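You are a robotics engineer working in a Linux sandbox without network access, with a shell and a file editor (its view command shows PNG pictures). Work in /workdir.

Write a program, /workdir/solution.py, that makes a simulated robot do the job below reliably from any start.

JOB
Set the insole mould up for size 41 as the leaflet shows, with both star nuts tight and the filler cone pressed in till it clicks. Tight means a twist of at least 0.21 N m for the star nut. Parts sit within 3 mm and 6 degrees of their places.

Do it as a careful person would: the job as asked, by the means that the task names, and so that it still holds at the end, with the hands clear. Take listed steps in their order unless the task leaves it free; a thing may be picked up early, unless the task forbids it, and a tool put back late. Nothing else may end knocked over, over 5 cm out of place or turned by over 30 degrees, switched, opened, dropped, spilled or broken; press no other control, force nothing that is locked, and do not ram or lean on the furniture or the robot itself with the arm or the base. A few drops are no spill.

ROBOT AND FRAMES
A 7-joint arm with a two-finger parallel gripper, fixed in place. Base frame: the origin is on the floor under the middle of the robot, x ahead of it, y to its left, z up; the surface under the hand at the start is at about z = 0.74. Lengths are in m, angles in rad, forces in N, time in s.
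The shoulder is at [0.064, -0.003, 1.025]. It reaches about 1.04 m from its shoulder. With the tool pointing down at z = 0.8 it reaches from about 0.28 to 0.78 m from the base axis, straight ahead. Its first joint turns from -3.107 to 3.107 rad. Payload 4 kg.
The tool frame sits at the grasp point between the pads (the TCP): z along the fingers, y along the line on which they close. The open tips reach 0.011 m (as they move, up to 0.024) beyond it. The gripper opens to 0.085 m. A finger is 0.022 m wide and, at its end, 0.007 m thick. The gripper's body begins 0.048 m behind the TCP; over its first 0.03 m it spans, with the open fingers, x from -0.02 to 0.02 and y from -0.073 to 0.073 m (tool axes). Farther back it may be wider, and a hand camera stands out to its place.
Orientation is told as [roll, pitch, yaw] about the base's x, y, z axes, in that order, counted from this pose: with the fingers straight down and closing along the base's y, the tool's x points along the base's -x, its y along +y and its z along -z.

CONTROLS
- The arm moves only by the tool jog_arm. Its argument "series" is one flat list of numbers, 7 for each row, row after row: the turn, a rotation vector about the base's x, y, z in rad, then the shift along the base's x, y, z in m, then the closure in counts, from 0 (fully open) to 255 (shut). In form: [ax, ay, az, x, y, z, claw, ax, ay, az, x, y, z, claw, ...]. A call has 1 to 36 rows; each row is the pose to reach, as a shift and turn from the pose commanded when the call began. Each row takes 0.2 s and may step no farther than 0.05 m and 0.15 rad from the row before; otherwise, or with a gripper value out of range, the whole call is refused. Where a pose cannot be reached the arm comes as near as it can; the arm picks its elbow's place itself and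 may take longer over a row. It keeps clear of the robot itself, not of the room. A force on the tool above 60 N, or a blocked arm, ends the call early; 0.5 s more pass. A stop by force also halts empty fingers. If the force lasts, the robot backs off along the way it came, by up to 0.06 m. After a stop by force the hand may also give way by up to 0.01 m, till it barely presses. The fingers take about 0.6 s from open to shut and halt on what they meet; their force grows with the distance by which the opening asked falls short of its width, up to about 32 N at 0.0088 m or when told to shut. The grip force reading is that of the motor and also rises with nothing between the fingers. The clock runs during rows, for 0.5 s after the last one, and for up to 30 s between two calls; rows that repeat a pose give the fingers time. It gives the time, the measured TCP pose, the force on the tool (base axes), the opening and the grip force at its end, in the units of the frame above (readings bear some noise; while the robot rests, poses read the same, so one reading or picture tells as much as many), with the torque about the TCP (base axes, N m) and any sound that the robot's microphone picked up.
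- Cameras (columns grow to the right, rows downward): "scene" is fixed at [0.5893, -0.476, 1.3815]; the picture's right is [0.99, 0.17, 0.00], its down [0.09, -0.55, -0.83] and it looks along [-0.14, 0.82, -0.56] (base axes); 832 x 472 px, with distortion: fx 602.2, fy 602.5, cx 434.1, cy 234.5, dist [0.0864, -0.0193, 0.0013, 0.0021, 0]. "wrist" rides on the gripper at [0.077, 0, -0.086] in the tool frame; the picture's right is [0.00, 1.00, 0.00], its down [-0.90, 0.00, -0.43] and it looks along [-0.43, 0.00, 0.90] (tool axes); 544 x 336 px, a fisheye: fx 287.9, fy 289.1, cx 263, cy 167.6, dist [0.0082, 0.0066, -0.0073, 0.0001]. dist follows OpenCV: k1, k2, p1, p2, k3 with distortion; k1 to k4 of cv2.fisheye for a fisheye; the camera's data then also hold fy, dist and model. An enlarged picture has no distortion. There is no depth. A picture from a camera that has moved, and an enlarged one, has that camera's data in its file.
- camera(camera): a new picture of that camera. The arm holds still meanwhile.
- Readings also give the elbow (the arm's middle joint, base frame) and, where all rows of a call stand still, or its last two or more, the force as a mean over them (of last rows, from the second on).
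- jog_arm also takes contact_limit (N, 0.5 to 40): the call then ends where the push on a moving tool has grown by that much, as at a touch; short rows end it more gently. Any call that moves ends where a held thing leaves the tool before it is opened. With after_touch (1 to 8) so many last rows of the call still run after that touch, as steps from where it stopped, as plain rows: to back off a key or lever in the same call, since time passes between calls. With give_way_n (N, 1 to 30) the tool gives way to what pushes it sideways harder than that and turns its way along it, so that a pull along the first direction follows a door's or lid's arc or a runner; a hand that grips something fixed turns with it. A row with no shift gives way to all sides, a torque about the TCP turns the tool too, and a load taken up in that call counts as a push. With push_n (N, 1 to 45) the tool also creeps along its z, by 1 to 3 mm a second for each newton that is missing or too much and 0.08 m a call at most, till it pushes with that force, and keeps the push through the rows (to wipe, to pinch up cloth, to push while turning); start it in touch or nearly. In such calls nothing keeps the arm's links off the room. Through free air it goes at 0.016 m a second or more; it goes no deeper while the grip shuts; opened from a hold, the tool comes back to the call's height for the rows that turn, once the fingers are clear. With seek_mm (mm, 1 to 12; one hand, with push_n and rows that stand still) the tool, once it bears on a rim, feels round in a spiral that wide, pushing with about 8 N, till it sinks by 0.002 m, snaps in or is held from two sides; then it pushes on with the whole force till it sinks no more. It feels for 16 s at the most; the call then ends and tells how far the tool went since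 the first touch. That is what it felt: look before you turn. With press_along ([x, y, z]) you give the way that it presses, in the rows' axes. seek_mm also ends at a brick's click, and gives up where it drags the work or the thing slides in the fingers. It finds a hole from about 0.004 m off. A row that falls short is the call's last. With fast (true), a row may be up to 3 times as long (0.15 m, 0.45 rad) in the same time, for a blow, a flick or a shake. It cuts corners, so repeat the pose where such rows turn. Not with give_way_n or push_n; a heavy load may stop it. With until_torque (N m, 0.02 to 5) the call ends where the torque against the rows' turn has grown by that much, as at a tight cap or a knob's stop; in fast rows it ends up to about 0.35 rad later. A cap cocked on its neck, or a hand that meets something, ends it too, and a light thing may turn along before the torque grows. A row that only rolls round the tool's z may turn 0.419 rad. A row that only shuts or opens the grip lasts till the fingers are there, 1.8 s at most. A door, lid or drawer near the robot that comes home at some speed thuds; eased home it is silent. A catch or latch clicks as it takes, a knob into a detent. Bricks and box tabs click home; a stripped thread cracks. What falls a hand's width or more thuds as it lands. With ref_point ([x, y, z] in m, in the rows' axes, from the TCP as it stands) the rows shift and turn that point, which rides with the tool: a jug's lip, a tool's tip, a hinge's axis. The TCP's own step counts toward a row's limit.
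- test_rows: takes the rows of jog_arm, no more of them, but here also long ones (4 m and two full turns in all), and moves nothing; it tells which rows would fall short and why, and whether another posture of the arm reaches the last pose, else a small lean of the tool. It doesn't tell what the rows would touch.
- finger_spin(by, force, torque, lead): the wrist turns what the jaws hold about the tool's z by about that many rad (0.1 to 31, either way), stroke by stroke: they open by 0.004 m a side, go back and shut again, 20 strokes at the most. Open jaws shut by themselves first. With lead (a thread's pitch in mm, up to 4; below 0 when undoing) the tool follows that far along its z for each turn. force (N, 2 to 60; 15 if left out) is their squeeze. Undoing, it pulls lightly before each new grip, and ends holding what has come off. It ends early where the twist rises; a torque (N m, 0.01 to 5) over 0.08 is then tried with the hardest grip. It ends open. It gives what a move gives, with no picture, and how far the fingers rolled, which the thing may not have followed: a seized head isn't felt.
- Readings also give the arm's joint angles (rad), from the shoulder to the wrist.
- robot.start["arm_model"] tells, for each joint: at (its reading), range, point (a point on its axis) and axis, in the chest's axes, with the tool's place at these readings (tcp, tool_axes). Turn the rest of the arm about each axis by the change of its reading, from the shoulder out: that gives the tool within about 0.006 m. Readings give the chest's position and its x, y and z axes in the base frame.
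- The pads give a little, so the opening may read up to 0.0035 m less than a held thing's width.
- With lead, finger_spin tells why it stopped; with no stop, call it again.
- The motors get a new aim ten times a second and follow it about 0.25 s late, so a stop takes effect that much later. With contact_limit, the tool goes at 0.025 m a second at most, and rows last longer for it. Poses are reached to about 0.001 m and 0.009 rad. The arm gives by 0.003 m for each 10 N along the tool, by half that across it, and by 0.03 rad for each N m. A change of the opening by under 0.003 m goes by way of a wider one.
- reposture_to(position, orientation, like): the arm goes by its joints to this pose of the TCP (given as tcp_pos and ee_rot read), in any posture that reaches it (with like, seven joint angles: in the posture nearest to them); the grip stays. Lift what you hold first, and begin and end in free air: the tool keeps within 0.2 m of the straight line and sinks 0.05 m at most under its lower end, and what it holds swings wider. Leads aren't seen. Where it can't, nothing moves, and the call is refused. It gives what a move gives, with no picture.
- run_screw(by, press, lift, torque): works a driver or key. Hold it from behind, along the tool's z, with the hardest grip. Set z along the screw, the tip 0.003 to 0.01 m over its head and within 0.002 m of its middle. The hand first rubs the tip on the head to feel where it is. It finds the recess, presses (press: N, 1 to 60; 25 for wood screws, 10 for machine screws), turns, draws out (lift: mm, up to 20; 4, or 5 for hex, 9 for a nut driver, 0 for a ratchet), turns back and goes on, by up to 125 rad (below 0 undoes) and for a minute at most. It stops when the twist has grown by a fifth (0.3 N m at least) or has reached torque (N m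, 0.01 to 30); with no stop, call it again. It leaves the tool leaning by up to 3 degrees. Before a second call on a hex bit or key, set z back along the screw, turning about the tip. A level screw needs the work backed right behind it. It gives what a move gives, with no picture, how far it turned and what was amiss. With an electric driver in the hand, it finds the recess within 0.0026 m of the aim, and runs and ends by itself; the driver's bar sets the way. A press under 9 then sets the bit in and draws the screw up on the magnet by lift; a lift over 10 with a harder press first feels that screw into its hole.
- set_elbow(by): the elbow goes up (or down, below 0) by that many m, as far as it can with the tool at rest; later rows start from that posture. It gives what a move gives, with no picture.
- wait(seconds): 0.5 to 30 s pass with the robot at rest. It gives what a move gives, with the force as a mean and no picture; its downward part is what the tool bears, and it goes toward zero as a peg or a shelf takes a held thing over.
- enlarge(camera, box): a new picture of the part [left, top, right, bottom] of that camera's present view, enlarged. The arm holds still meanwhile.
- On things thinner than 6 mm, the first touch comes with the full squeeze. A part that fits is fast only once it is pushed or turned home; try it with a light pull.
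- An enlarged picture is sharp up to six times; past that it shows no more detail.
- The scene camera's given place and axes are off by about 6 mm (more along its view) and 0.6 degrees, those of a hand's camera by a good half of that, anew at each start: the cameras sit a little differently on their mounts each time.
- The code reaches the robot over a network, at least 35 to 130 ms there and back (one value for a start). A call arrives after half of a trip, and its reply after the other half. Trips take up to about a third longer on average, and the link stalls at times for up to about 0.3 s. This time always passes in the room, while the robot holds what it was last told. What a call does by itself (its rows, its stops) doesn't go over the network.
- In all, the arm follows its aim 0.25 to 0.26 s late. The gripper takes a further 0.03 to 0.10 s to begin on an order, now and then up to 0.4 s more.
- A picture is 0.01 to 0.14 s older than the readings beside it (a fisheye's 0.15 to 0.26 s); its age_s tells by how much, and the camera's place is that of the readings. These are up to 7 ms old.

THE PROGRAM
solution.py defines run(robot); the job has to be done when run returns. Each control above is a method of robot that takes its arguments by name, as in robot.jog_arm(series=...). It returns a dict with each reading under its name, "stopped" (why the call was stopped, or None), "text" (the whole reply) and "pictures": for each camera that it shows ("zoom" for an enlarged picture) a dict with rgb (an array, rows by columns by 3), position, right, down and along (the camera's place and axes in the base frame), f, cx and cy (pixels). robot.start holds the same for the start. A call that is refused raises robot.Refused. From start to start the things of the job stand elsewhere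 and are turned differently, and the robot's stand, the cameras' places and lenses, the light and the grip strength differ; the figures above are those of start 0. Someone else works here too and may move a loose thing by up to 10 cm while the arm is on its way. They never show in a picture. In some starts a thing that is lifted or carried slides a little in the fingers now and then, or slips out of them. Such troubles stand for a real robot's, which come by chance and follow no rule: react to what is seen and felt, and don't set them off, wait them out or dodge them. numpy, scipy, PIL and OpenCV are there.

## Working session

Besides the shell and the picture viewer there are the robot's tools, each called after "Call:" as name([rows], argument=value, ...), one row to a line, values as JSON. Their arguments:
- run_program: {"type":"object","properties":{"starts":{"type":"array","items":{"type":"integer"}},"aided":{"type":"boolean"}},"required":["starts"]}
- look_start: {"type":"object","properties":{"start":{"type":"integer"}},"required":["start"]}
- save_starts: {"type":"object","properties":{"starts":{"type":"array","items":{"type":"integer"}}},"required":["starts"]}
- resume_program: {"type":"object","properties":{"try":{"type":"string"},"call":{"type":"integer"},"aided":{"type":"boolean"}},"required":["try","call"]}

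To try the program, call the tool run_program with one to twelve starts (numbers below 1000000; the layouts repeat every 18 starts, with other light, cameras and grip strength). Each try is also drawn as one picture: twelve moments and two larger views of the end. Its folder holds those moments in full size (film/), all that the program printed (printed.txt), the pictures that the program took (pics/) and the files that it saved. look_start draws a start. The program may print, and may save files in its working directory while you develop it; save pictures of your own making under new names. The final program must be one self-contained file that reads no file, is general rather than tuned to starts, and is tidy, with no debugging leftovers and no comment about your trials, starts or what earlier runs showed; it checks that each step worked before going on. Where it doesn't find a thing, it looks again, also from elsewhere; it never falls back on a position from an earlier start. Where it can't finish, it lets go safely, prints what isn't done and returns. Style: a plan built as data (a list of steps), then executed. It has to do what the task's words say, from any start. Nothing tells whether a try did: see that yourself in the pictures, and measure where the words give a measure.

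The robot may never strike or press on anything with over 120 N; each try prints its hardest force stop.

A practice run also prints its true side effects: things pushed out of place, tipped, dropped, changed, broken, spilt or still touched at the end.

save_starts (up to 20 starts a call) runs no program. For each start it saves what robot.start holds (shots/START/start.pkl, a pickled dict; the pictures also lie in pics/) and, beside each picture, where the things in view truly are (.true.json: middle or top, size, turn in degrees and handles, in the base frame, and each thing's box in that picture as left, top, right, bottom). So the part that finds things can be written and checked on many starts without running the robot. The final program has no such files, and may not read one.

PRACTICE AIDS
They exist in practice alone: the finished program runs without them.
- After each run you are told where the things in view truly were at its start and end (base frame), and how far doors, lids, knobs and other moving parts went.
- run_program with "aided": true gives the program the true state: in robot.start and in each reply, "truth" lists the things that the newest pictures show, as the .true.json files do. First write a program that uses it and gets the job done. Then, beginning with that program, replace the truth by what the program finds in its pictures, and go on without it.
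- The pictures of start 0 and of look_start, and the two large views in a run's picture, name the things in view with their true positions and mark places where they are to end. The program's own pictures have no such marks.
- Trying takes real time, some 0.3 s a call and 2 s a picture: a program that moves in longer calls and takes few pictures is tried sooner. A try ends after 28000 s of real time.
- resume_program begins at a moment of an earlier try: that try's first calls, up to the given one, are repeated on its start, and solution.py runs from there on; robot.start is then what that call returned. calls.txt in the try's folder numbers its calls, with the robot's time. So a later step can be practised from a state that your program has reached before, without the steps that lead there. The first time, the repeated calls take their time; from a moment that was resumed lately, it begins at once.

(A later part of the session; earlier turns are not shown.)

```bash
cd /workdir; sed -n 1,520p solution.py
```

```text
"""Set the insole mould up for size 41, in the order of the leaflet.

The hand camera surveys the bench and is calibrated on the mould. Each part is
then found, gripped, measured in the fingers, put in by feel and checked.
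Lengths are in m, angles in rad; poses are 4 x 4 matrices in the base frame.
"""
import contextlib
import itertools
import re
from dataclasses import dataclass, field, replace
from functools import cached_property, lru_cache

import cv2
import numpy as np
from scipy import ndimage
from scipy.optimize import linprog
from scipy.spatial import ConvexHull
from scipy.spatial.transform import Rotation

MM = 0.001
DEG = np.pi / 180
BENCH_Z = 0.74
X, Y, Z = np.eye(3)


class Setback(Exception):
    """A step went wrong in a way that a new attempt may put right."""


# ---------------------------------------------------------------- geometry

def turn(vector):
    return cv2.Rodrigues(np.array(vector, float))[0]


def rotvec(matrix):
    return Rotation.from_matrix(matrix[:3, :3]).as_rotvec()


def pose(position=(0, 0, 0), rotation=None):
    result = np.eye(4)
    result[:3, 3] = position
    if rotation is not None:
        result[:3, :3] = rotation
    return result


def flat_pose(x, y, z, yaw=0.0):
    return pose((x, y, z), turn(Z * yaw))


def inverse(frame):
    return pose(-frame[:3, 3] @ frame[:3, :3], frame[:3, :3].T)


def carry(frame, points):
    return np.asarray(points) @ frame[:3, :3].T + frame[:3, 3]


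def shifted(frame, shift):
    return pose(frame[:3, 3] + shift, frame[:3, :3])


def unit(vector):
    return vector / (np.linalg.norm(vector, axis=-1, keepdims=True) + 1e-12)


def length(vector):
    return float(np.linalg.norm(vector))


def angle_between(a, b):
    return float(np.arccos(np.clip(unit(a) @ unit(b), -1, 1)))


def cross(a, b):
    return np.array([a[1] * b[2] - a[2] * b[1], a[2] * b[0] - a[0] * b[2], a[0] * b[1] - a[1] * b[0]])


def angle_about(a, b, axis):
    """The signed angle from a to b, both square to the axis."""
    return float(np.arctan2(cross(a, b) @ axis, a @ b))


def turn_onto(a, b):
    """The shortest rotation that takes direction a to direction b."""
    axis = cross(a, b)
    return turn((unit(axis) if length(axis) > 1e-9 else Y) * angle_between(a, b))


def ramp(value, low, high):
    """0 at low, 1 at high and level beyond them."""
    return np.clip((value - low) / (high - low), 0, 1)


def heading(vector):
    return float(np.arctan2(vector[1], vector[0]))


def level(angle):
    return np.array([np.cos(angle), np.sin(angle), 0.0])


def outline(corners, radius, step=2 * MM):
    """Points and outward normals round a point, a convex quadrangle or a fine polygon, grown by radius."""
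    corners = np.array(corners, float)
    if len(corners) == 1:
        count = max(24, 12 * round(np.pi * radius / step / 6))
        angles = np.arange(count) * 2 * np.pi / count
        normals = np.c_[np.cos(angles), np.sin(angles)]
        return corners + radius * normals, normals
    if len(corners) > 4:
        normals = unit(np.roll(corners, -1, 0) - np.roll(corners, 1, 0))[:, ::-1] * (1, -1)
        return corners + radius * normals, normals
    points, normals = [], []
    for a, b, c in zip(corners, np.roll(corners, -1, 0), np.roll(corners, -2, 0)):
        first, second = heading(b - a) - np.pi / 2, heading(c - b) - np.pi / 2
        count = max(1, round(length(b - a) / step))
        for share in (np.arange(count) + 0.5) / count:
            normals.append(level(first)[:2])
            points.append(a + (b - a) * share + radius * normals[-1])
        sweep = (second - first) % (2 * np.pi)
        count = max(2, round(sweep * radius / step))
        for share in (np.arange(count) + 0.5) / count:
            normals.append(level(first + sweep * share)[:2])
            points.append(b + radius * normals[-1])
    return np.array(points), np.array(normals)


def rectangle(long, wide, radius, x=0.0, y=0.0):
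    """Corners and radius of a rounded rectangle, as outline takes them."""
    a, b = long / 2 - radius, wide / 2 - radius
    return [(x - a, y - b), (x + a, y - b), (x + a, y + b), (x - a, y + b)], radius


def circle(radius, x=0.0, y=0.0):
    return [(x, y)], radius


def at_height(points, z):
    return np.c_[points, np.full(len(points), z)]


def depth_inside(points, polygon):
    """Distance of points from the edge of a polygon, above 0 inside it."""
    edges = np.roll(polygon, -1, 0) - polygon
    offsets = points[:, None] - polygon
    along = np.clip((offsets * edges).sum(2) / (edges ** 2).sum(1), 0, 1)
    distance = np.linalg.norm(offsets - along[..., None] * edges, axis=2).min(1)
    below, share = offsets[..., 1] < 0, offsets[..., 1] / (edges[:, 1] + 1e-12)
    crossings = ((below != np.roll(below, -1, 1)) & (offsets[..., 0] < share * edges[:, 0])).sum(1)
    return np.where(crossings % 2 == 1, distance, -distance)


# ---------------------------------------------------------------- shapes

CREASE, BORDER, DARK_INSIDE, LIGHT_INSIDE = range(4)


class Solid:
    """A plan outline swept along z. In mm: its corners, and pairs of z and the outline's growth there."""

    def __init__(self, corners, profile):
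        self.corners, self.profile = np.array(corners, float) * MM, np.array(profile, float) * MM
        widest = self.profile[:, 1].max()
        self.step = max(2 * MM, length(np.ptp(self.corners, axis=0)) / 40)
        rim, normals = outline(self.corners, widest, self.step)
        self.rings = np.array([at_height(rim + (grow - widest) * normals, z) for z, grow in self.profile])
        self.outward = at_height(normals, 0)
        self.sides = np.array([unit(at_height(normals * rise, -flare)) for rise, flare in np.diff(self.profile, axis=0)])

    def between(self, low, high, span):
        count = max(1, round(span / self.step))
        return [low + (high - low) * (k + 0.5) / count for k in range(count)]

    @cached_property
    def skin(self):
        bands = [self.between(low, high, length(high[0] - low[0])) for low, high in zip(self.rings, self.rings[1:])]
        return np.vstack([*self.rings, *itertools.chain(*bands)])

    def distance(self, points):
        if len(self.corners) == 1:
            plan = np.hypot(*(points[:, :2] - self.corners[0]).T)
        else:
            plan = -depth_inside(points[:, :2], self.corners)
        z = points[:, 2]
        side = plan - np.interp(z, *self.profile.T)
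        cap = np.maximum(self.profile[0, 0] - z, z - self.profile[-1, 0])
        return np.hypot(np.maximum(side, 0), np.maximum(cap, 0)) + np.minimum(np.maximum(side, cap), 0)

    def edges(self, eye):
        """The edges that face the eye, in runs of points, tangents, outward directions and a role."""
        caps = np.tile(Z, (len(self.outward), 1))
        faces = np.array([-caps, *self.sides, caps])
        seen = (faces * (eye - self.rings[[0, *range(len(self.rings))]])).sum(2) > 0
        along = np.cross(Z, self.outward)
        for k, ring in enumerate(self.rings):
            border = seen[k] != seen[k + 1]
            yield ring[border], along[border], (faces[k] + faces[k + 1])[border], BORDER
            if k in (0, len(self.rings) - 1):
                crease = seen[k] & seen[k + 1]
                yield ring[crease], along[crease], self.outward[crease], CREASE
        for low, high, side, facing in zip(self.rings, self.rings[1:], self.sides, seen[1:]):
            for k in np.flatnonzero(facing != np.roll(facing, -1)):
                pair = [k, (k + 1) % len(facing)]
                k = pair[np.abs((side[pair] * unit(eye - low[pair])).sum(1)).argmin()]
                points = np.array(self.between(low[k], high[k], length(cross(high[k] - low[k], unit(eye - low[k])))))
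                yield points, np.tile(high[k] - low[k], (len(points), 1)), np.tile(side[k], (len(points), 1)), BORDER


def prism(shape, low, high, bevel=0.0):
    corners, radius = shape
    walls = [(low + bevel, radius), (high - bevel, radius)]
    return Solid(corners, [(low, radius - bevel), *walls, (high, radius - bevel)] if bevel else walls)


def core(shape):
    return prism(shape, -7, 7, bevel=0.35)


class Mark:
    """A flat outline seen from above, in mm. With half, only its near (1) or far (-1) half shows."""

    def __init__(self, shape, z, role=CREASE, half=0):
        corners, radius = np.array(shape[0], float) * MM, shape[1] * MM
        points, normals = outline(corners, radius, max(2 * MM, length(np.ptp(corners, axis=0)) / 40))
        self.points, self.outward = at_height(points, z * MM), at_height(normals, 0)
        self.role, self.half = role, half

    def edges(self, eye):
        sight = unit(eye - self.points)
        shown = (sight[:, 2] > 0.3) & (self.half * (sight * self.outward).sum(1) >= -0.03)
        yield self.points[shown], np.cross(Z, self.outward[shown]), self.outward[shown], self.role


@dataclass(eq=False)
class Kind:
    """What one sort of thing is like; the fields from colour on are for loose parts."""
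    name: str
    solids: list
    marks: list = field(default_factory=list)
    hollow: Solid = None
    holes: list = field(default_factory=list)  # round or square ones in its top, each a shape and its floor (mm)
    outlined: int = 1  # how many of the solids show their edges, besides the marks
    colour: object = None
    rests: tuple = ()  # ways to lie: what points down, and after how many degrees it looks alike
    grips: tuple = ()  # lines along which the fingers may close on the first solid
    period: int = 15  # degrees after which it fits its seat again
    two_sided: bool = False
    steady: float = 0  # how far it may lean when let go and still come to stand
    sign: tuple = None  # what shows its way round: a tone, spots that are low in it, their size and depth

    @cached_property
    def skin(self):
        return np.vstack([solid.skin for solid in self.solids])

    @cached_property
    def radius(self):
        return np.linalg.norm(self.skin, axis=1).max()

    @cached_property
    def symmetries(self):
        """The turns that leave the part as good as it was."""
        flips = [np.eye(3), turn(Y * np.pi)][:1 + self.two_sided]
        return [pose(rotation=turn(Z * yaw * DEG) @ flip) for yaw in range(0, 360, self.period) for flip in flips]

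    def trued(self, frame):
        """The same pose, with a round part turned about its axis so that its y is level."""
        return frame @ flat_pose(0, 0, 0, heading(-frame[2]) * (self.period < 60))

    def height(self, rotation):
        """How far the origin is above the lowest point."""
        return -(self.skin @ rotation[2, :3]).min()

    def distance(self, points):
        distance = np.min([solid.distance(points) for solid in self.solids], axis=0)
        return np.maximum(distance, -self.hollow.distance(points)) if self.hollow else distance

    def edges(self, frame, eye):
        """Points on the visible edges, unit steps across them as the eye sees it, and their roles."""
        local = carry(inverse(frame), eye)
        runs = [run if solid is self.solids[0] else (*run[:3], CREASE)
                for solid in self.solids[:self.outlined] for run in solid.edges(local)]
        runs += [run for mark in self.marks for run in mark.edges(local)]
        points, along, outward = (np.vstack([run[k] for run in runs]) for k in range(3))
        roles = np.concatenate([np.full(len(run[0]), run[3]) for run in runs])
        sight = unit(local - points)
        across = unit(np.cross(along, sight))
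        across *= np.sign((across * outward).sum(1, keepdims=True) + 1e-9)
        rays = points[:, None] + sight[:, None] * np.array([4, 9, 15, 22, 30, 40])[:, None] * MM
        shown = np.ones(len(points), bool)
        for solid in self.solids[:self.outlined]:
            shown &= solid.distance(rays.reshape(-1, 3)).reshape(rays.shape[:2]).min(1) > -0.8 * MM
        return carry(frame, points[shown]), across[shown] @ frame[:3, :3].T, roles[shown]


@dataclass(eq=False)
class Thing:
    kind: Kind
    frame: np.ndarray
    seen: bool = False  # whether a close look found it there and the hand has not been at it since
    seat: np.ndarray = None  # its pose in the mould's frame, once it is in place
    misses: tuple = ()  # how the tool was turned at each attempt that failed to take it

    @property
    def position(self):
        return self.frame[:3, 3]

    @property
    def skin(self):
        return carry(self.frame, self.kind.skin)

    def distance(self, points):
        return self.kind.distance(carry(inverse(self.frame), points))


# ---------------------------------------------------------------- colours

def vivid(hue, spread, least):
    """A test for a colour: hue and spread in degrees, and the least saturation."""
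    def likeness(tones):
        along = tones[..., 0] * np.cos(hue * DEG) + tones[..., 1] * np.sin(hue * DEG)
        aside = np.abs(tones[..., 1] * np.cos(hue * DEG) - tones[..., 0] * np.sin(hue * DEG))
        return ramp(along, 0.7 * least, 1.2 * least) * ramp(np.arctan2(aside, along), 1.3 * spread * DEG, 0.7 * spread * DEG)
    return likeness


def neutral(darkest, lightest):
    """A test for grey between two brightnesses, counted from the bench's."""
    def likeness(tones):
        return (ramp(np.hypot(tones[..., 0], tones[..., 1]), 0.17, 0.08)
                * ramp(tones[..., 2], darkest - 0.1, darkest + 0.1) * ramp(tones[..., 2], lightest + 0.1, lightest - 0.1))
    return likeness


REDNESS, BLUENESS, BRIGHTNESS = range(3)
BENCH_CAST = (-0.205, -0.16)
BENCH_GREEN = vivid(-142, 30, 0.13)
WOOD = vivid(-60, 16, 0.2)
PALE = neutral(0.1, 9)
DARK_GREY = neutral(-9, -0.02)
BLACK = neutral(-9, -0.22)
STEEL = neutral(-9, 9)


def not_green(tones):
    return ramp(tones[..., 0], -0.15, -0.07)


# ---------------------------------------------------------------- the mould and its parts (mm)

POCKET_FLOOR, CAVITY_FLOOR, MOULD_TOP, PLATE_TOP, STUD_TOP = 14, 19, 29, 39, 54
BOARD_HOLE_DEPTH = 13
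STUDS = [(0, -57), (0, 57)]
PIN_HOLES = [(-132, -50), (132, -50)]
FILLER_HOLE = (82, -3)
HEEL_AT, ARCH_AT, PLUG_AT, BALL_AT, TOE_AT = (-96, 0), (-40, -3.6), (14, -3), (59, 1), (104, 7)
ARCH_CORNERS = np.array([(-18, -7.35), (18, -7.35), (10.9, 7.35), (-10.9, 7.35)])
CAVITY = [(-131, 0), (-127, -13), (-120, -22), (-108, -29), (-88, -32), (-25, -37), (30, -43.5), (60, -43.5),
          (85, -38), (105, -28), (120, -15), (131, 10), (119, 33), (103, 41), (85, 45), (56, 46), (12, 32),
          (-26, 27), (-88, 32), (-108, 29), (-121, 21)]
POCKETS = [circle(14.5, *HEEL_AT), (ARCH_CORNERS + ARCH_AT, 3.65), rectangle(27, 19, 2.5, *PLUG_AT),
           rectangle(21, 37, 9, *BALL_AT), circle(9, *TOE_AT)]
PLATE_HOLES = ([circle(5.1, *spot) for spot in STUDS] + [circle(5.5, *spot) for spot in PIN_HOLES]
               + [circle(6.1, *FILLER_HOLE)])
STAR = [(14.6 + 1.7 * np.cos(6 * angle)) * level(angle)[:2] for angle in np.arange(0, 360, 7.5) * DEG]
ROUND = tuple(level(angle * DEG) for angle in range(0, 180, 15))

MOULD = Kind("mould", [prism(rectangle(310, 144, 8), 0, MOULD_TOP)]
             + [prism(circle(4, *spot), MOULD_TOP, STUD_TOP) for spot in STUDS],
             marks=[Mark(rectangle(310, 144, 8), MOULD_TOP - 0.5)]
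             + [Mark(shape, CAVITY_FLOOR, DARK_INSIDE) for shape in POCKETS]
             + [Mark(circle(5.6, *spot), MOULD_TOP, DARK_INSIDE) for spot in PIN_HOLES],
             hollow=Solid(CAVITY, [(CAVITY_FLOOR, -3), (CAVITY_FLOOR + 3, -1), (200, -1)]),
             holes=[(shape, POCKET_FLOOR) for shape in POCKETS + [circle(5.6, *spot) for spot in PIN_HOLES]], outlined=0)
PARTS_BOARD = Kind("parts board", [prism(rectangle(190, 290, 8), 0, 18)],
                   holes=[(circle(5.6, x, y), 18 - BOARD_HOLE_DEPTH) for x in (-50, 50) for y in (-100, 100)])
LID_BOARD = Kind("lid board", [prism(rectangle(240, 310, 8), 0, 9)]
                 + [prism(rectangle(90, 12, 1, -42, y), 9, 23) for y in (-112, 112)],
                 marks=[Mark(rectangle(90, 12, 1, -42, y), 23) for y in (-112, 112)])
LEAFLET = Kind("leaflet", [prism(rectangle(420, 300, 1), -4, 0)])
LEAFLET_STANCE = pose((0, 0, 0), turn(X * 62 * DEG)) @ pose((0, 150 * MM, 0))
FIXTURES = (LEAFLET, MOULD, PARTS_BOARD, LID_BOARD)

HEEL = Kind("heel core", [core(circle(14))], colour=vivid(-5, 20, 0.5),
            rests=((-Z, 0), (X, 180)), grips=(*ROUND, Z), two_sided=True, steady=40 * DEG)
ARCH = Kind("arch core", [core((ARCH_CORNERS, 3.15))], colour=vivid(140, 22, 0.35),
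            rests=((-Z, 360), (-Y, 180), (Y, 180)), grips=(X, Y, Z, level(25.8 * DEG), level(-25.8 * DEG)),
            period=360, two_sided=True, steady=40 * DEG)
PLUG = Kind("size plug 41", [core(rectangle(26, 18, 2))], colour=vivid(-82, 14, 0.3),
            rests=((-Z, 180), (Y, 180), (X, 180)), grips=(X, Y, Z), period=360, steady=30 * DEG,
            sign=(BRIGHTNESS, [(-2.4, 0, 7), (-7.5, -2.5, 7), (8, -5.3, 7), (5.2, 0, 7)], 2.4, 0.5))
SPARE_PLUG = Kind("size plug 43", PLUG.solids, rests=((-Z, 180),), period=180)
BALL = Kind("ball core", [core(rectangle(20, 36, 8.5))], colour=vivid(-150, 18, 0.55),
            rests=((-Z, 180), (X, 180)), grips=(X, Y, Z), period=180, two_sided=True, steady=35 * DEG)
TOE = Kind("toe core", [core(circle(8.5))], colour=vivid(54, 22, 0.45),
           rests=((-Z, 0), (X, 180)), grips=(*ROUND, Z), two_sided=True, steady=30 * DEG)
PIN = Kind("guide pin", [Solid([(0, 0)], [(-22.5, 3.5), (-20, 5), (20, 5), (22.5, 3.5)])],
           rests=((-Z, 0), (X, 180)), grips=ROUND, two_sided=True)
PLATE = Kind("clear plate", [prism(rectangle(60, 15.8, 3), -10, 18.5), prism(rectangle(290, 136, 7), -20, -10)],
             marks=[Mark(shape, z, LIGHT_INSIDE, half) for shape in PLATE_HOLES for z, half in ((-10, 1), (-20, -1))]
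             + [Mark(rectangle(290, 136, 7), -10)], holes=[(PLATE_HOLES[-1], -20)],
             colour=BLACK, rests=((-Z, 180),), grips=(X, Y), period=360,
             sign=(BLUENESS, [(*spot, -14) for spot in (*PIN_HOLES, FILLER_HOLE)], 10, 0.08))
NUT = Kind("star nut", [prism((STAR, 0), -2.3, 9.5, bevel=0.2), prism(circle(8), -9.5, -2.3)],
           marks=[Mark(circle(4.8), 9.5, DARK_INSIDE)], outlined=2, colour=DARK_GREY,
           rests=((-Z, 60), (Z, 60), (Y, 360), (turn(X * 53 * DEG) @ -Z, 360)),
           grips=tuple(level(angle * DEG) for angle in (30, 90, 150)), period=60, steady=20 * DEG)
CONE = Kind("filler cone", [Solid([(0, 0)], [(-24.5, 5.9), (-15.6, 5.9), (-15.5, 11), (-1.5, 11), (14.5, 19.9), (24.5, 19.9)])],
            marks=[Mark(circle(17.9), 24.5)], colour=vivid(-52, 16, 0.62),
            rests=((-Z, 0), (Z, 0), (turn(Y * 15 * DEG) @ X, 360)), grips=ROUND)
DRAB = (PLATE, NUT, PIN, SPARE_PLUG)
BOARD_PLACES = ((PIN, (-50, 100)), (PIN, (50, 100)), (SPARE_PLUG, (0, -105)))


# ---------------------------------------------------------------- hand and arm

HAND_DOWN = np.diag([-1.0, 1.0, -1.0])
FULL_OPENING = 85 * MM
OPENING_BY_COUNTS = ((0, 40, 80, 120, 160, 200, 240, 255),
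                     (85.2, 72.5, 58.2, 45.3, 31.5, 18.2, 5.1, 0.0))
SHUT = 255


def counts(opening):
    claw, width = OPENING_BY_COUNTS
    return float(np.interp(-opening / MM, -np.array(width), claw))


def tip_reach(opening):
    """How far the finger tips stand beyond the TCP."""
    return np.sqrt((57.5 * MM) ** 2 - (opening / 2 - 5.5 * MM) ** 2) - 33 * MM


def hand_down(yaw):
    return turn(Z * yaw) @ HAND_DOWN


def loft(low, high, step):
    """Points on the skin of a body between two rectangles (x0, x1, y0, y1, z), given in mm."""
    low, high = np.array(low, float), np.array(high, float)
    points = []
    for share in np.linspace(0, 1, 2 + int(abs(high[4] - low[4]) / step)):
        x0, x1, y0, y1, z = low + (high - low) * share
        xs = np.linspace(x0, x1, 2 + int((x1 - x0) / step))
        ys = np.linspace(y0, y1, 2 + int((y1 - y0) / step))
        points += [(x, y, z) for x in xs for y in ys if share == 0 or x in (x0, x1) or y in (y0, y1)]
    return np.array(points) * MM


@lru_cache(maxsize=None)
def finger_pieces(opening_mm):
    """Convex pieces of the fingers as points in the tool frame, each with the room (mm) that it should keep."""
    pad, tip = opening_mm / 2, tip_reach(opening_mm * MM) / MM
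    knuckle = 62 + 11 * opening_mm / 85
    finger = [(loft((-11, 11, pad, pad + 7, tip), (-11, 11, pad, pad + 7, tip - 38), 6), 0),
              (loft((-7.5, 7.5, pad + 8, pad + 12, tip - 6), (-8, 8, pad + 8, pad + 14, tip - 38), 8), 0),
              (loft((-14, 14, pad, pad + 14, tip - 38), (-18, 18, pad, pad + 30, tip - 48), 9), 2),
              (loft((-18, 18, pad, pad + 31, tip - 52), (-19, 19, 20, knuckle, tip - 92), 12), 3)]
    return finger + [(points * (1, -1, 1), room) for points, room in finger]


@lru_cache(maxsize=None)
def hand_skin(opening_mm):
    """Points on the whole hand in the tool frame, and the room that each should keep."""
    pieces = list(finger_pieces(opening_mm))
    pieces += [(loft((-56, -30, -17, 17, -82), (-56, -30, -17, 17, -122), 14), 8),
               (loft((64, 92, -16, 16, -80), (45, 100, -16, 16, -115), 14), 8),
               (loft((40, 78, -43, 43, -136), (40, 78, -43, 43, -172), 22), 8)]
    ring = outline(*circle(46 * MM), 18 * MM)[0]
    pieces += [(at_height(ring * (0.85 if z > -140 else 1), z * MM), 8) for z in range(-100, -350, -30)]
    return (np.vstack([points for points, _ in pieces]),
            np.concatenate([np.full(len(points), room * MM) for points, room in pieces]))


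class Reach:
    """What the arm can reach with its elbow up."""

    def __init__(self, start):
        model = start["arm_model"]
        points = np.array(model["point"]) + start["chest position"]
        self.shoulder = np.array([points[0, 0], points[0, 1], points[1, 2]])
        self.upper = length(points[3] - points[1])
        self.fore = length(points[5] - points[3])
        self.hand = length(np.array(model["tcp"]) + start["chest position"] - points[5])

    def azimuth(self, point):
        return heading(point - self.shoulder)

    def radius(self, point):
        return length((point - self.shoulder)[:2])

    def spare(self, tool):
        """How much farther the wrist could go out, for one pose or many."""
        wrist = tool[..., :3, 3] - self.hand * tool[..., :3, 2] - self.shoulder
        return self.upper + self.fore - 4 * MM - np.linalg.norm(wrist, axis=-1)

    def drawn_in(self, tool):
        """The pose, moved toward the shoulder if it is not well within reach."""
        return shifted(tool, 1.1 * min(self.spare(tool) - 6 * MM, 0) * level(self.azimuth(tool[:3, 3])))

    def joints(self, tool):
        """The seven joint angles for a pose within reach."""
        axis = tool[:3, 2]
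        wrist = tool[:3, 3] - self.hand * axis - self.shoulder
        span, out = length(wrist), unit(wrist)
        along = min((span ** 2 + self.upper ** 2 - self.fore ** 2) / (2 * span), self.upper)
        elbow = along * out + np.sqrt(self.upper ** 2 - along ** 2) * unit(Z - out[2] * out)
        forearm, left = unit(wrist - elbow), level(heading(wrist) + np.pi / 2)
        hinge = unit(cross(forearm, axis))
        return np.array([heading(wrist), angle_about(Z, elbow, left), 0, angle_between(elbow, forearm),
                         angle_about(left, hinge, -forearm), angle_between(forearm, axis),
                         angle_about(-hinge, tool[:3, 1], -axis)])

    def slack(self, tool):
        """About the angle by which the tightest joint is inside its useful range."""
        spare = 12 * self.spare(tool)
        if spare <= 0:
            return spare
        _, _, _, fold, twist, bend, roll = self.joints(tool)
```

```bash
cd /workdir; sed -n 520,1000p solution.py
```

```text
        _, _, _, fold, twist, bend, roll = self.joints(tool)
        return min(spare, 2.4 - fold, 1.7 - abs(twist), 1.98 - bend, bend - 0.3, 2.92 - abs(roll))

    def split(self, tool):
        """A pose as azimuth, radius, height, roll and lean, which blend without passing a joint's end."""
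        azimuth = self.azimuth(tool[:3, 3])
        local = turn(-Z * azimuth) @ tool[:3, :3]
        lean = turn_onto(-Z, local[:, 2])
        roll = heading(-(lean.T @ local)[:, 0]) % (2 * np.pi)
        return np.r_[azimuth, self.radius(tool[:3, 3]), tool[2, 3], roll, rotvec(lean)[:2]]

    def join(self, azimuth, radius, height, roll, lean_side, lean_in):
        position = self.shoulder * (1, 1, 0) + radius * level(azimuth) + height * Z
        return pose(position, turn(Z * azimuth) @ turn([lean_side, lean_in, 0]) @ hand_down(roll))

    def arc(self, start, end, step):
        a, b = self.split(start), self.split(end)
        span = np.abs(b - a)
        travel = length([span[0] * max(a[1], b[1]), span[1], span[2]])
        count = int(1 + max(travel / step, (abs(b[0] - a[0] + b[3] - a[3]) + length(span[4:])) / (3 * step)))
        return [self.join(*(a + (b - a) * k / count)) for k in range(1, count + 1)]


def line(start, end, step):
    shift, swing = end[:3, 3] - start[:3, 3], rotvec(end @ inverse(start))
    count = int(1 + max(length(shift) / step, length(swing) / 0.14))
    return [pose(start[:3, 3] + shift * k / count, turn(swing * k / count) @ start[:3, :3])
            for k in range(1, count + 1)]


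class Arm:
    """The robot's controls, with poses in place of rows."""

    def __init__(self, robot):
        self.robot = robot
        self.claw, self.latch = 0.0, None
        self.note(robot.start)
        self.aim = self.tool

    def note(self, reply):
        self.reply = reply
        self.tool = pose(reply["tcp_pos"], Rotation.from_euler("xyz", reply["ee_rot"]).as_matrix() @ HAND_DOWN)
        self.width = reply["width"]
        heard = re.findall(r"snap|pop", "".join(re.findall(r"heard: .*", reply["text"])))
        self.latch = heard[-1] if heard else self.latch
        return reply

    @property
    def position(self):
        return self.tool[:3, 3]

    def rows(self, rows, **options):
        series = [float(value) for row in rows for value in row]
        return self.note(self.robot.jog_arm(series=series, **options))

    def follow(self, poses, rest=0, **options):
        """Go through the poses; tells whether the arm got to the last one."""
        path = [step for a, b in zip([self.aim, *poses], poses) for step in line(a, b, 48 * MM)] + [poses[-1]] * rest
        while path:
            rows = []
            while path and len(rows) < 36:
                swing = rotvec(path[0] @ inverse(self.aim))
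                if rows and length(swing) > 2.8:
                    break
                last = path.pop(0)
                rows.append([*swing, *(last[:3, 3] - self.aim[:3, 3]), self.claw])
            reply = self.rows(rows, **options)
            if reply["stopped"] or "out of reach" in reply["text"]:
                self.aim = self.tool
                return False
            self.aim = last
        if rest and (length(self.aim[:3, 3] - self.position) > 3 * MM or length(rotvec(self.aim @ inverse(self.tool))) > 0.03):
            self.aim = self.tool
        return True

    def straight(self, target, step=20 * MM, rest=0, **options):
        return self.follow(line(self.aim, target, step), rest, **options)

    def shift(self, offset, step=20 * MM, rest=0, **options):
        return self.straight(shifted(self.aim, offset), step, rest, **options)

    def settle(self, target, point=(0, 0, 0)):
        """Correct the aim until a point that rides with the tool is where the target pose puts it."""
        for _ in range(4):
            miss, swing = carry(target, point) - carry(self.tool, point), rotvec(target @ inverse(self.tool))
            if length(miss) < 0.6 * MM and length(swing) < 0.012:
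                break
            turned = pose(self.aim[:3, 3], turn(swing) @ self.aim[:3, :3])
            self.follow([shifted(turned, carry(self.aim, point) + miss - carry(turned, point))], rest=2)
        self.aim = target

    def reposture(self, target, joints):
        orientation = Rotation.from_matrix(target[:3, :3] @ HAND_DOWN).as_euler("xyz")
        self.note(self.robot.reposture_to(position=target[:3, 3].tolist(), orientation=orientation.tolist(),
                                          like=joints.tolist()))
        self.wait()
        self.aim = self.tool

    def grip(self, claw):
        self.claw = claw
        self.rows([[0] * 6 + [claw]])

    def open_to(self, opening):
        if abs(counts(opening) - self.claw) > 1:
            self.grip(counts(opening))

    def wait(self, seconds=0.5):
        return self.note(self.robot.wait(seconds=seconds))


# ---------------------------------------------------------------- pictures

def camera_frame(picture):
    u, _, vt = np.linalg.svd(np.c_[picture["right"], picture["down"], picture["along"]])
    return pose(picture["position"], u @ vt)


class Mount:
    """How the camera truly sits, relative to where it is said to sit, and how it renders grey."""

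    def __init__(self):
        self.offsets = np.zeros(6)
        self.grey = np.zeros(3, np.float32)

    @property
    def error(self):
        return pose(self.offsets[:3], turn(self.offsets[3:]))

    def balance(self, views):
        """Take the colour cast and the exposure from the green bench top."""
        tones = np.vstack([view.raw_tones[::3, ::3].reshape(-1, 3) for view in views])
        tones = tones[(tones[:, 0] + tones[:, 1] < -0.2) & (tones[:, 0] < 0)]
        if len(tones) < 500:
            raise Setback("the bench is not in sight")
        bench = np.median(tones, axis=0)
        bench = np.median(tones[np.linalg.norm(tones[:, :2] - bench[:2], axis=1) < 0.08], axis=0)
        self.grey = np.float32(bench - (*BENCH_CAST, 0))


class View:
    """A picture with its camera's geometry."""

    def __init__(self, picture, mount, tool=None, opening=FULL_OPENING):
        self.rgb = np.asarray(picture["rgb"])
        self.stated = camera_frame(picture)
        self.mount, self.tool, self.opening = mount, tool, opening
        self.focal = np.array([picture["f"], picture.get("fy", picture["f"])])
        self.centre = np.array([picture["cx"], picture["cy"]])
        self.model = picture.get("model")
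        self.dist = np.array(picture.get("dist", np.zeros(5)), float)
        self.size = np.array(self.rgb.shape[1::-1])

    @property
    def frame(self):
        return self.stated @ self.mount.error

    @property
    def eye(self):
        return self.frame[:3, 3]

    def pixels(self, local):
        """Pixels of points given in the camera's own frame."""
        xy, z, k = local[..., :2], local[..., 2:], self.dist
        if self.model == "fisheye":
            radius = np.linalg.norm(xy, axis=-1, keepdims=True) + 1e-12
            angle = np.minimum(np.arctan2(radius, z), 1.4)
            xy = xy / radius * angle * (1 + np.polyval(np.r_[k[3::-1], 0], angle ** 2))
        else:
            xy = np.clip(xy / np.maximum(z, 1e-3), -2.5, 2.5)
            if self.model:
                square = np.minimum((xy ** 2).sum(-1, keepdims=True), 2)
                xy = xy * (1 + k[0] * square + k[1] * square ** 2)
        return self.centre + self.focal * xy

    def project(self, points):
        return self.pixels(carry(inverse(self.frame), points))

    def rays(self, pixels):
        goal = (np.asarray(pixels, float) - self.centre) / self.focal
        guess = goal.copy()
        for _ in range(6):
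            if self.model == "fisheye":
                angle = np.linalg.norm(guess, axis=-1, keepdims=True)
                local = np.concatenate([unit(guess) * np.sin(angle), np.cos(angle)], -1)
            else:
                local = np.concatenate([guess, np.ones_like(guess[..., :1])], -1)
            guess = guess + goal - (self.pixels(local) - self.centre) / self.focal
        return unit(local) @ self.frame[:3, :3].T

    def on_level(self, pixels, z):
        rays = self.rays(pixels)
        return self.eye + rays * (z - self.eye[2]) / np.minimum(rays[..., 2:], -1e-3)

    def scale(self, point):
        """Pixels for each metre at that point."""
        return self.focal[0] / length(point - self.eye)

    def inside(self, pixels, border=0):
        return ((pixels >= border) & (pixels <= self.size - 1 - border)).all(-1)

    def sample(self, image, pixels):
        pixels = np.asarray(pixels, np.float32)
        grid = pixels if pixels.ndim == 3 else pixels.reshape(-1, 1, 2)
        values = cv2.remap(image, grid, None, cv2.INTER_LINEAR)
        return values.reshape(pixels.shape[:-1] + image.shape[2:])

    @cached_property
    def raw_tones(self):
        """Redness, blueness and brightness on a log scale, so that shade leaves the first two alone."""
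        red, green, blue = np.log(cv2.GaussianBlur(np.float32(self.rgb), (0, 0), 0.6) + 10).transpose(2, 0, 1)
        return np.dstack([red - green, blue - green, (red + green + blue) / 3])

    def tones(self, blur=0.0):
        tones = self.raw_tones - self.mount.grey
        return cv2.GaussianBlur(tones, (0, 0), blur) if blur > 0.4 else tones

    def cover(self, clouds, margin):
        """A mask of what lies behind each of these convex clouds of points."""
        mask = np.zeros(self.rgb.shape[:2], np.uint8)
        for cloud in clouds:
            cloud = cloud[(cloud - self.eye) @ self.frame[:3, 2] > 5 * MM]
            if len(cloud) > 2:
                hull = cv2.convexHull(np.int32(np.round(self.project(cloud))))
                cv2.fillConvexPoly(mask, hull, 1)
                cv2.polylines(mask, [hull], True, 1, 1 + int(2 * margin * self.focal[0]))
        return mask

    def open_area(self, things=(), margin=0.02):
        """A mask of the pixels that neither the fingers nor these things hide."""
        fingers = [carry(self.tool, points) for points, _ in finger_pieces(round(self.opening / MM))]
        return np.float32(1 - self.cover(fingers + [thing.skin for thing in things], margin))


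class HandCamera:
    def __init__(self, robot, arm):
        self.robot, self.arm, self.mount = robot, arm, Mount()
        self.lens = View(robot.start["pictures"]["wrist"], self.mount)
        self.offset = inverse(arm.tool) @ self.lens.stated

    def view(self, picture):
        view = View(picture, self.mount, self.arm.tool, self.arm.width)
        view.stated = self.arm.tool @ self.offset
        return view

    def whole(self):
        return self.view(self.robot.camera(camera="wrist")["pictures"]["wrist"])

    def close_up(self, point, radius):
        """An enlarged picture of what lies within that radius of a point."""
        self.lens.stated = self.arm.tool @ self.offset
        half = max(round(radius * self.lens.scale(point)), 46)
        if 2 * half >= self.lens.size.min():
            return self.whole()
        middle = np.clip(np.round(self.lens.project(point)), half, self.lens.size - half)
        box = [int(side) for side in (*(middle - half), *(middle + half))]
        return self.view(self.robot.enlarge(camera="wrist", box=box)["pictures"]["zoom"])


class Chart:
    """Views laid flat on one level of the room."""

    def __init__(self, views, centre, half, cell, hiding=(), margin=0.02):
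        self.cell, self.middle = cell, round(half / cell)
        steps = np.arange(-self.middle, self.middle + 1) * cell
        self.points = centre + np.stack(np.broadcast_arrays(steps[:, None], steps[None], 0.0), -1)
        self.layers = []
        for view in views:
            pixels = view.project(self.points)
            steep = ramp(unit(view.eye - self.points)[..., 2], 0.4, 0.9) ** 2
            weight = view.sample(view.open_area(hiding, margin), pixels) * view.inside(pixels, 1) * steep
            self.layers.append((view.sample(view.tones(0.4 * cell * view.scale(centre)), pixels), np.float32(weight)))

    @cached_property
    def weight(self):
        return sum(weight for _, weight in self.layers)

    @cached_property
    def work_top(self):
        """How much each cell looks like the bench, a board or the mould."""
        return np.maximum(self.share(lambda tones: np.maximum.reduce([test(tones) for test in (BENCH_GREEN, WOOD, PALE)])), 0)

    def share(self, colour):
        """How much each cell is of that colour: from -1 to 1, and 0 where nothing was seen."""
        return np.float32(sum((2 * colour(tones) - 1) * weight for tones, weight in self.layers) / (self.weight + 0.02))

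    def sweep(self, maps, offsets, weights, half):
        """The weighted sum of each map at its offset, for every cell within half of the middle."""
        span = round(half / self.cell)
        total = np.zeros((2 * span + 1,) * 2, np.float32)
        corners = np.clip(np.int32(np.round(offsets[:, :2] / self.cell)) + self.middle - span, 0, 2 * (self.middle - span))
        for image, (i, j), weight in zip(maps, corners, np.float32(weights)):
            total += weight * image[i:i + len(total), j:j + len(total)]
        return total

    def peaks(self, scores, apart):
        """Score, place and index of each of a sweep's summits, the highest first."""
        summits = np.argwhere((scores > 0) & (scores >= ndimage.maximum_filter(scores, 1 + 2 * round(apart / self.cell))))
        found = [(float(scores[i, j]), self.place(scores, (i, j)), (i, j)) for i, j in summits]
        return sorted(found, key=lambda peak: -peak[0])

    def place(self, scores, index):
        i, j = np.array(index) + self.middle - len(scores) // 2
        return self.points[i, j]


# ---------------------------------------------------------------- fitting shapes to pictures

TONE_WEIGHTS = np.float32([1, 1, 0.6])
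RESTING = np.array([20 * MM, 20 * MM, 0, 0, 0, 15 * DEG])
MOUNT_PLAY = np.array([3 * MM, 3 * MM, 6 * MM, 0.4 * DEG, 0.4 * DEG, 0.4 * DEG])


def edge_search(view, area, points, across, roles, reach):
    """For each model edge: how far across it the picture's edge lies, and how plain that is (0 to 1)."""
    pixels = view.project(points)
    step = view.project(points + across * reach / 10) - pixels
    stride = np.linalg.norm(step, axis=1) + 1e-6
    softness = max(1.0, 1.6 * view.focal[0] / 1700)
    line_pixels = pixels[:, None] + np.arange(-12, 13)[:, None] * step[:, None]
    profile = view.sample(view.tones(max(0.8 * np.median(stride), 0.6 * softness)), line_pixels)
    change = (profile[:, 4:] - profile[:, :-4]) * np.maximum(1, 0.9 * softness / stride)[:, None, None]
    contrast = np.linalg.norm(change * TONE_WEIGHTS, axis=2)
    contrast *= np.select([roles[:, None] == DARK_INSIDE, roles[:, None] == LIGHT_INSIDE],
                          [change[..., 2] > 0, change[..., 2] < 0.02], 1)
    inner = contrast[:, 1:-1]
    peaks = (inner >= contrast[:, :-2]) & (inner > contrast[:, 2:])
    best = (peaks * np.sqrt(inner) * np.exp(-(np.arange(-9, 10) / 12) ** 2)).argmax(1)
    rows = np.arange(len(points))
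    before, top, after = (contrast[rows, best + k] for k in range(3))
    offset = (best - 9 + np.clip(0.5 * (after - before) / (2 * top - before - after + 1e-6), -1, 1)) * reach / 10
    usable = view.sample(area, line_pixels[:, [6, 18]]).min(1) > 0.5
    return offset, ramp(top, 0.02, 0.1) * peaks[rows, best], usable


def fit(kind, frame, views, play, reaches, axes=np.eye(3), hiding=(), floor=0.0, ground=None, slop=0.3 * MM,
        calibrate=False):
    """Move a shape, within its play along and about the axes, onto its edges in the views.

    Gives the pose and the share of the edges that is found there.
    """
    mount = views[0].mount
    areas = [view.open_area(hiding, 0.008) for view in views]
    play = np.r_[play, MOUNT_PLAY * calibrate] + 1e-9
    state = np.r_[np.zeros(6), mount.offsets]
    moved = frame
    for reach in (*reaches, None):
        slopes, gaps, weights, support = [], [], [], []
        for view, area in zip(views, areas):
            points, across, roles = kind.edges(moved, view.eye)
            if not len(points):
                return frame, 0.0
            grain = max(slop, 0.6 / view.scale(moved[:3, 3]))
            span = max(reach or 0, 4 * grain)
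            offset, plain, usable = edge_search(view, area, points, across, roles, span)
            usable &= ground.shows(points, view.eye) if ground else points[:, 2] > floor
            support.extend((plain * ramp(abs(offset), 2.5 * grain, 1.2 * grain))[usable])
            camera = view.frame[:3, :3]
            slope = np.c_[across @ axes, np.cross(points - moved[:3, 3], across) @ axes,
                          -across @ camera, -np.cross(points - view.eye, across) @ camera]
            slopes.append(slope[usable] / (span / 4))
            gaps.append(offset[usable] / (span / 4))
            weights.append(plain[usable])
        if reach is None:
            return moved, float(sum(support) / max(len(support), 20))
        slope, gap, weight = np.vstack(slopes) * play, np.concatenate(gaps), np.concatenate(weights)
        known = np.where(play > 1e-8, state / play, 0)
        change = np.zeros(12)
        for width in (4, 2, 1, 1):
            trust = 0.3 * weight / (1 + ((gap - slope @ change) / width) ** 2) ** 2
            change = np.linalg.solve((slope.T * trust) @ slope + np.eye(12), slope.T @ (trust * gap) - known)
        state = state + change * play
        moved = pose(frame[:3, 3] + axes @ state[:3], turn(axes @ state[3:6]) @ frame[:3, :3])
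        if calibrate:
            mount.offsets = state[6:]


def colour_match(kind, frame, view):
    """How well the shape's border parts its colour from the surroundings, from 0 to 1."""
    if kind.colour is None or kind is PLATE:
        return 1.0
    points, across, roles = kind.edges(frame, view.eye)
    points, across, tones = points[roles == BORDER], across[roles == BORDER], view.tones()
    if not len(points):
        return 0.0
    inner, outer = (kind.colour(view.sample(tones, view.project(points + across * gap))) for gap in (-2 * MM, 2 * MM))
    return float(np.clip(inner.mean() - 0.7 * outer.mean(), 0, 1))


def sign_match(kind, frame, view):
    """How well the part's lettering or holes show where this pose puts them, from 0 to 1."""
    if kind.sign is None:
        return 1.0
    tone, spots, size, depth = kind.sign
    spots = np.array(spots) * MM
    if unit(view.eye - frame[:3, 3]) @ frame[:3, 2] < 0.5:
        return 0.4
    ring = at_height(outline(*circle(size * MM))[0], 0)
    tones = view.tones(0.15 * size * MM * view.scale(frame[:3, 3]))[..., tone].copy()
    middles, rings = view.project(carry(frame, spots)), view.project(carry(frame, spots[:, None] + ring))
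    dips = np.median(view.sample(tones, rings), axis=1) - view.sample(tones, middles)
    return float(np.mean(np.where(view.sample(view.open_area(), middles) > 0.5, ramp(dips, 0, depth), 0.2)))


def right_way_round(kind, frame, views, former):
    """Of the poses with the same outline, the one that the lettering or holes speak for, or else the former one."""
    if kind.sign is None:
        return frame
    flips = (0 * Z, Z) if kind is PLATE else (0 * Z, Z, X, Y)
    frames = [frame @ pose(rotation=turn(np.pi * axis)) for axis in flips]
    return max(frames, key=lambda frame: sum(sign_match(kind, frame, view) for view in views)
               + 0.01 * frame[:3, 2] @ former[:3, 2])


def stances(kind, place, floor):
    """The poses in which a part can rest on a level, at that place."""
    for down, period in kind.rests:
        for yaw in np.arange(0, period * DEG or 1e-3, min(10 * DEG, 5 * MM / kind.radius)):
            rotation = turn(Z * yaw) @ turn_onto(down, -Z)
            yield pose((*place[:2], floor + kind.height(rotation)), rotation)


def search_shape(kind, view, frames, half):
    """Try each pose within half of its place; gives the two that match best for each way of lying."""
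    centre = frames[0][:3, 3]
    chart = Chart([view], centre, half + 1.2 * kind.radius + 6 * MM, max(0.7 * MM, 1 / view.scale(centre)))
    tones, weight = chart.layers[0]
    seen = cv2.erode(np.float32(weight > 0), np.ones((7, 7)))
    slopes = [ndimage.gaussian_filter(tones * TONE_WEIGHTS, (1, 1, 0), order=order) for order in ((1, 0, 0), (0, 1, 0))]
    edge_maps = []
    for angle in np.arange(8) * np.pi / 8:
        along, aside = (np.linalg.norm(slopes[0] * np.cos(a) + slopes[1] * np.sin(a), axis=2) for a in (angle, angle + np.pi / 2))
        edge_maps.append(seen * np.maximum(along - aside, 0) / (along + 0.025))
    colour_map = chart.share(kind.colour) / 2 if kind.colour else None
    results = {}
    for frame in frames:
        points, across, roles = kind.edges(frame, view.eye)
        flat = view.eye + (points - view.eye) * (centre[2] - view.eye[2]) / (points[:, 2:] - view.eye[2]) - frame[:3, 3] * (1, 1, 0)
        sectors = np.int32(np.round(np.arctan2(across[:, 1], across[:, 0]) * 8 / np.pi)) % 8
        scores = chart.sweep([edge_maps[k] for k in sectors], flat, np.full(len(flat), 1 / (len(flat) + 12)), half)
        if kind.colour:
            rim, out = flat[roles == BORDER][::2], across[roles == BORDER][::2] * 2 * MM
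            signs = np.repeat([1, -1], len(rim)) / len(rim)
            scores += 0.6 * chart.sweep(itertools.repeat(colour_map), np.vstack([rim - out, rim + out]), signs, half)
        place = chart.place(scores, np.unravel_index(scores.argmax(), scores.shape))
        results.setdefault(tuple(frame[2, :3].round()), []).append((scores.max(), pose((*place[:2], frame[2, 3]), frame[:3, :3])))
    return [frame for found in results.values() for _, frame in sorted(found, key=lambda result: -result[0])[:2]]


# ---------------------------------------------------------------- finding things on the bench

BENCH_MIDDLE = np.array([0.42, 0.4, 0.0])


def border_test(shape, z, gap, colour):
    """Samples (colour, z, points, weights) that tell a patch of a colour from its surroundings; sizes in mm."""
    points, normals = outline(*shape, step=np.ptp(shape[0], axis=0).sum() / 16)
    signs = np.repeat([1, -1], len(points)) / len(points)
    return colour, z, np.vstack([points - gap * normals, points + gap * normals]), signs


def leaflet_test():
    tests = [(PALE, 0, [(x, y) for y in (10, -14) for x in range(-190, 191, 38)], np.repeat([1, -1], 11) / 22)]
    for z in (30, 90):
        tests.append((PALE, z, [(x, z / np.tan(62 * DEG)) for x in (-200, -100, 0, 100, 200, -225, 225)],
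                      np.array([2, 1, 1, 1, 2, -3, -3]) / 24))
    return tests


PATTERNS = {
    LEAFLET: leaflet_test(),
    MOULD: [border_test(rectangle(310, 144, 8), MOULD_TOP, 8, PALE),
            (DARK_GREY, CAVITY_FLOOR, [HEEL_AT, ARCH_AT, PLUG_AT, BALL_AT, TOE_AT], np.full(5, 0.1))],
    PARTS_BOARD: [border_test(rectangle(190, 290, 8), 15, 8, WOOD)],
    LID_BOARD: [border_test(rectangle(240, 310, 8), 7, 8, not_green)],
    PLATE: [border_test(rectangle(66, 22, 3), 55, 7, BLACK)],
}


def search_pattern(kind, views, hiding, keep=3):
    """Level poses at which a large thing's pattern of colours shows, the likeliest first."""
    cell = 3 * MM if kind is PLATE else 5 * MM
```

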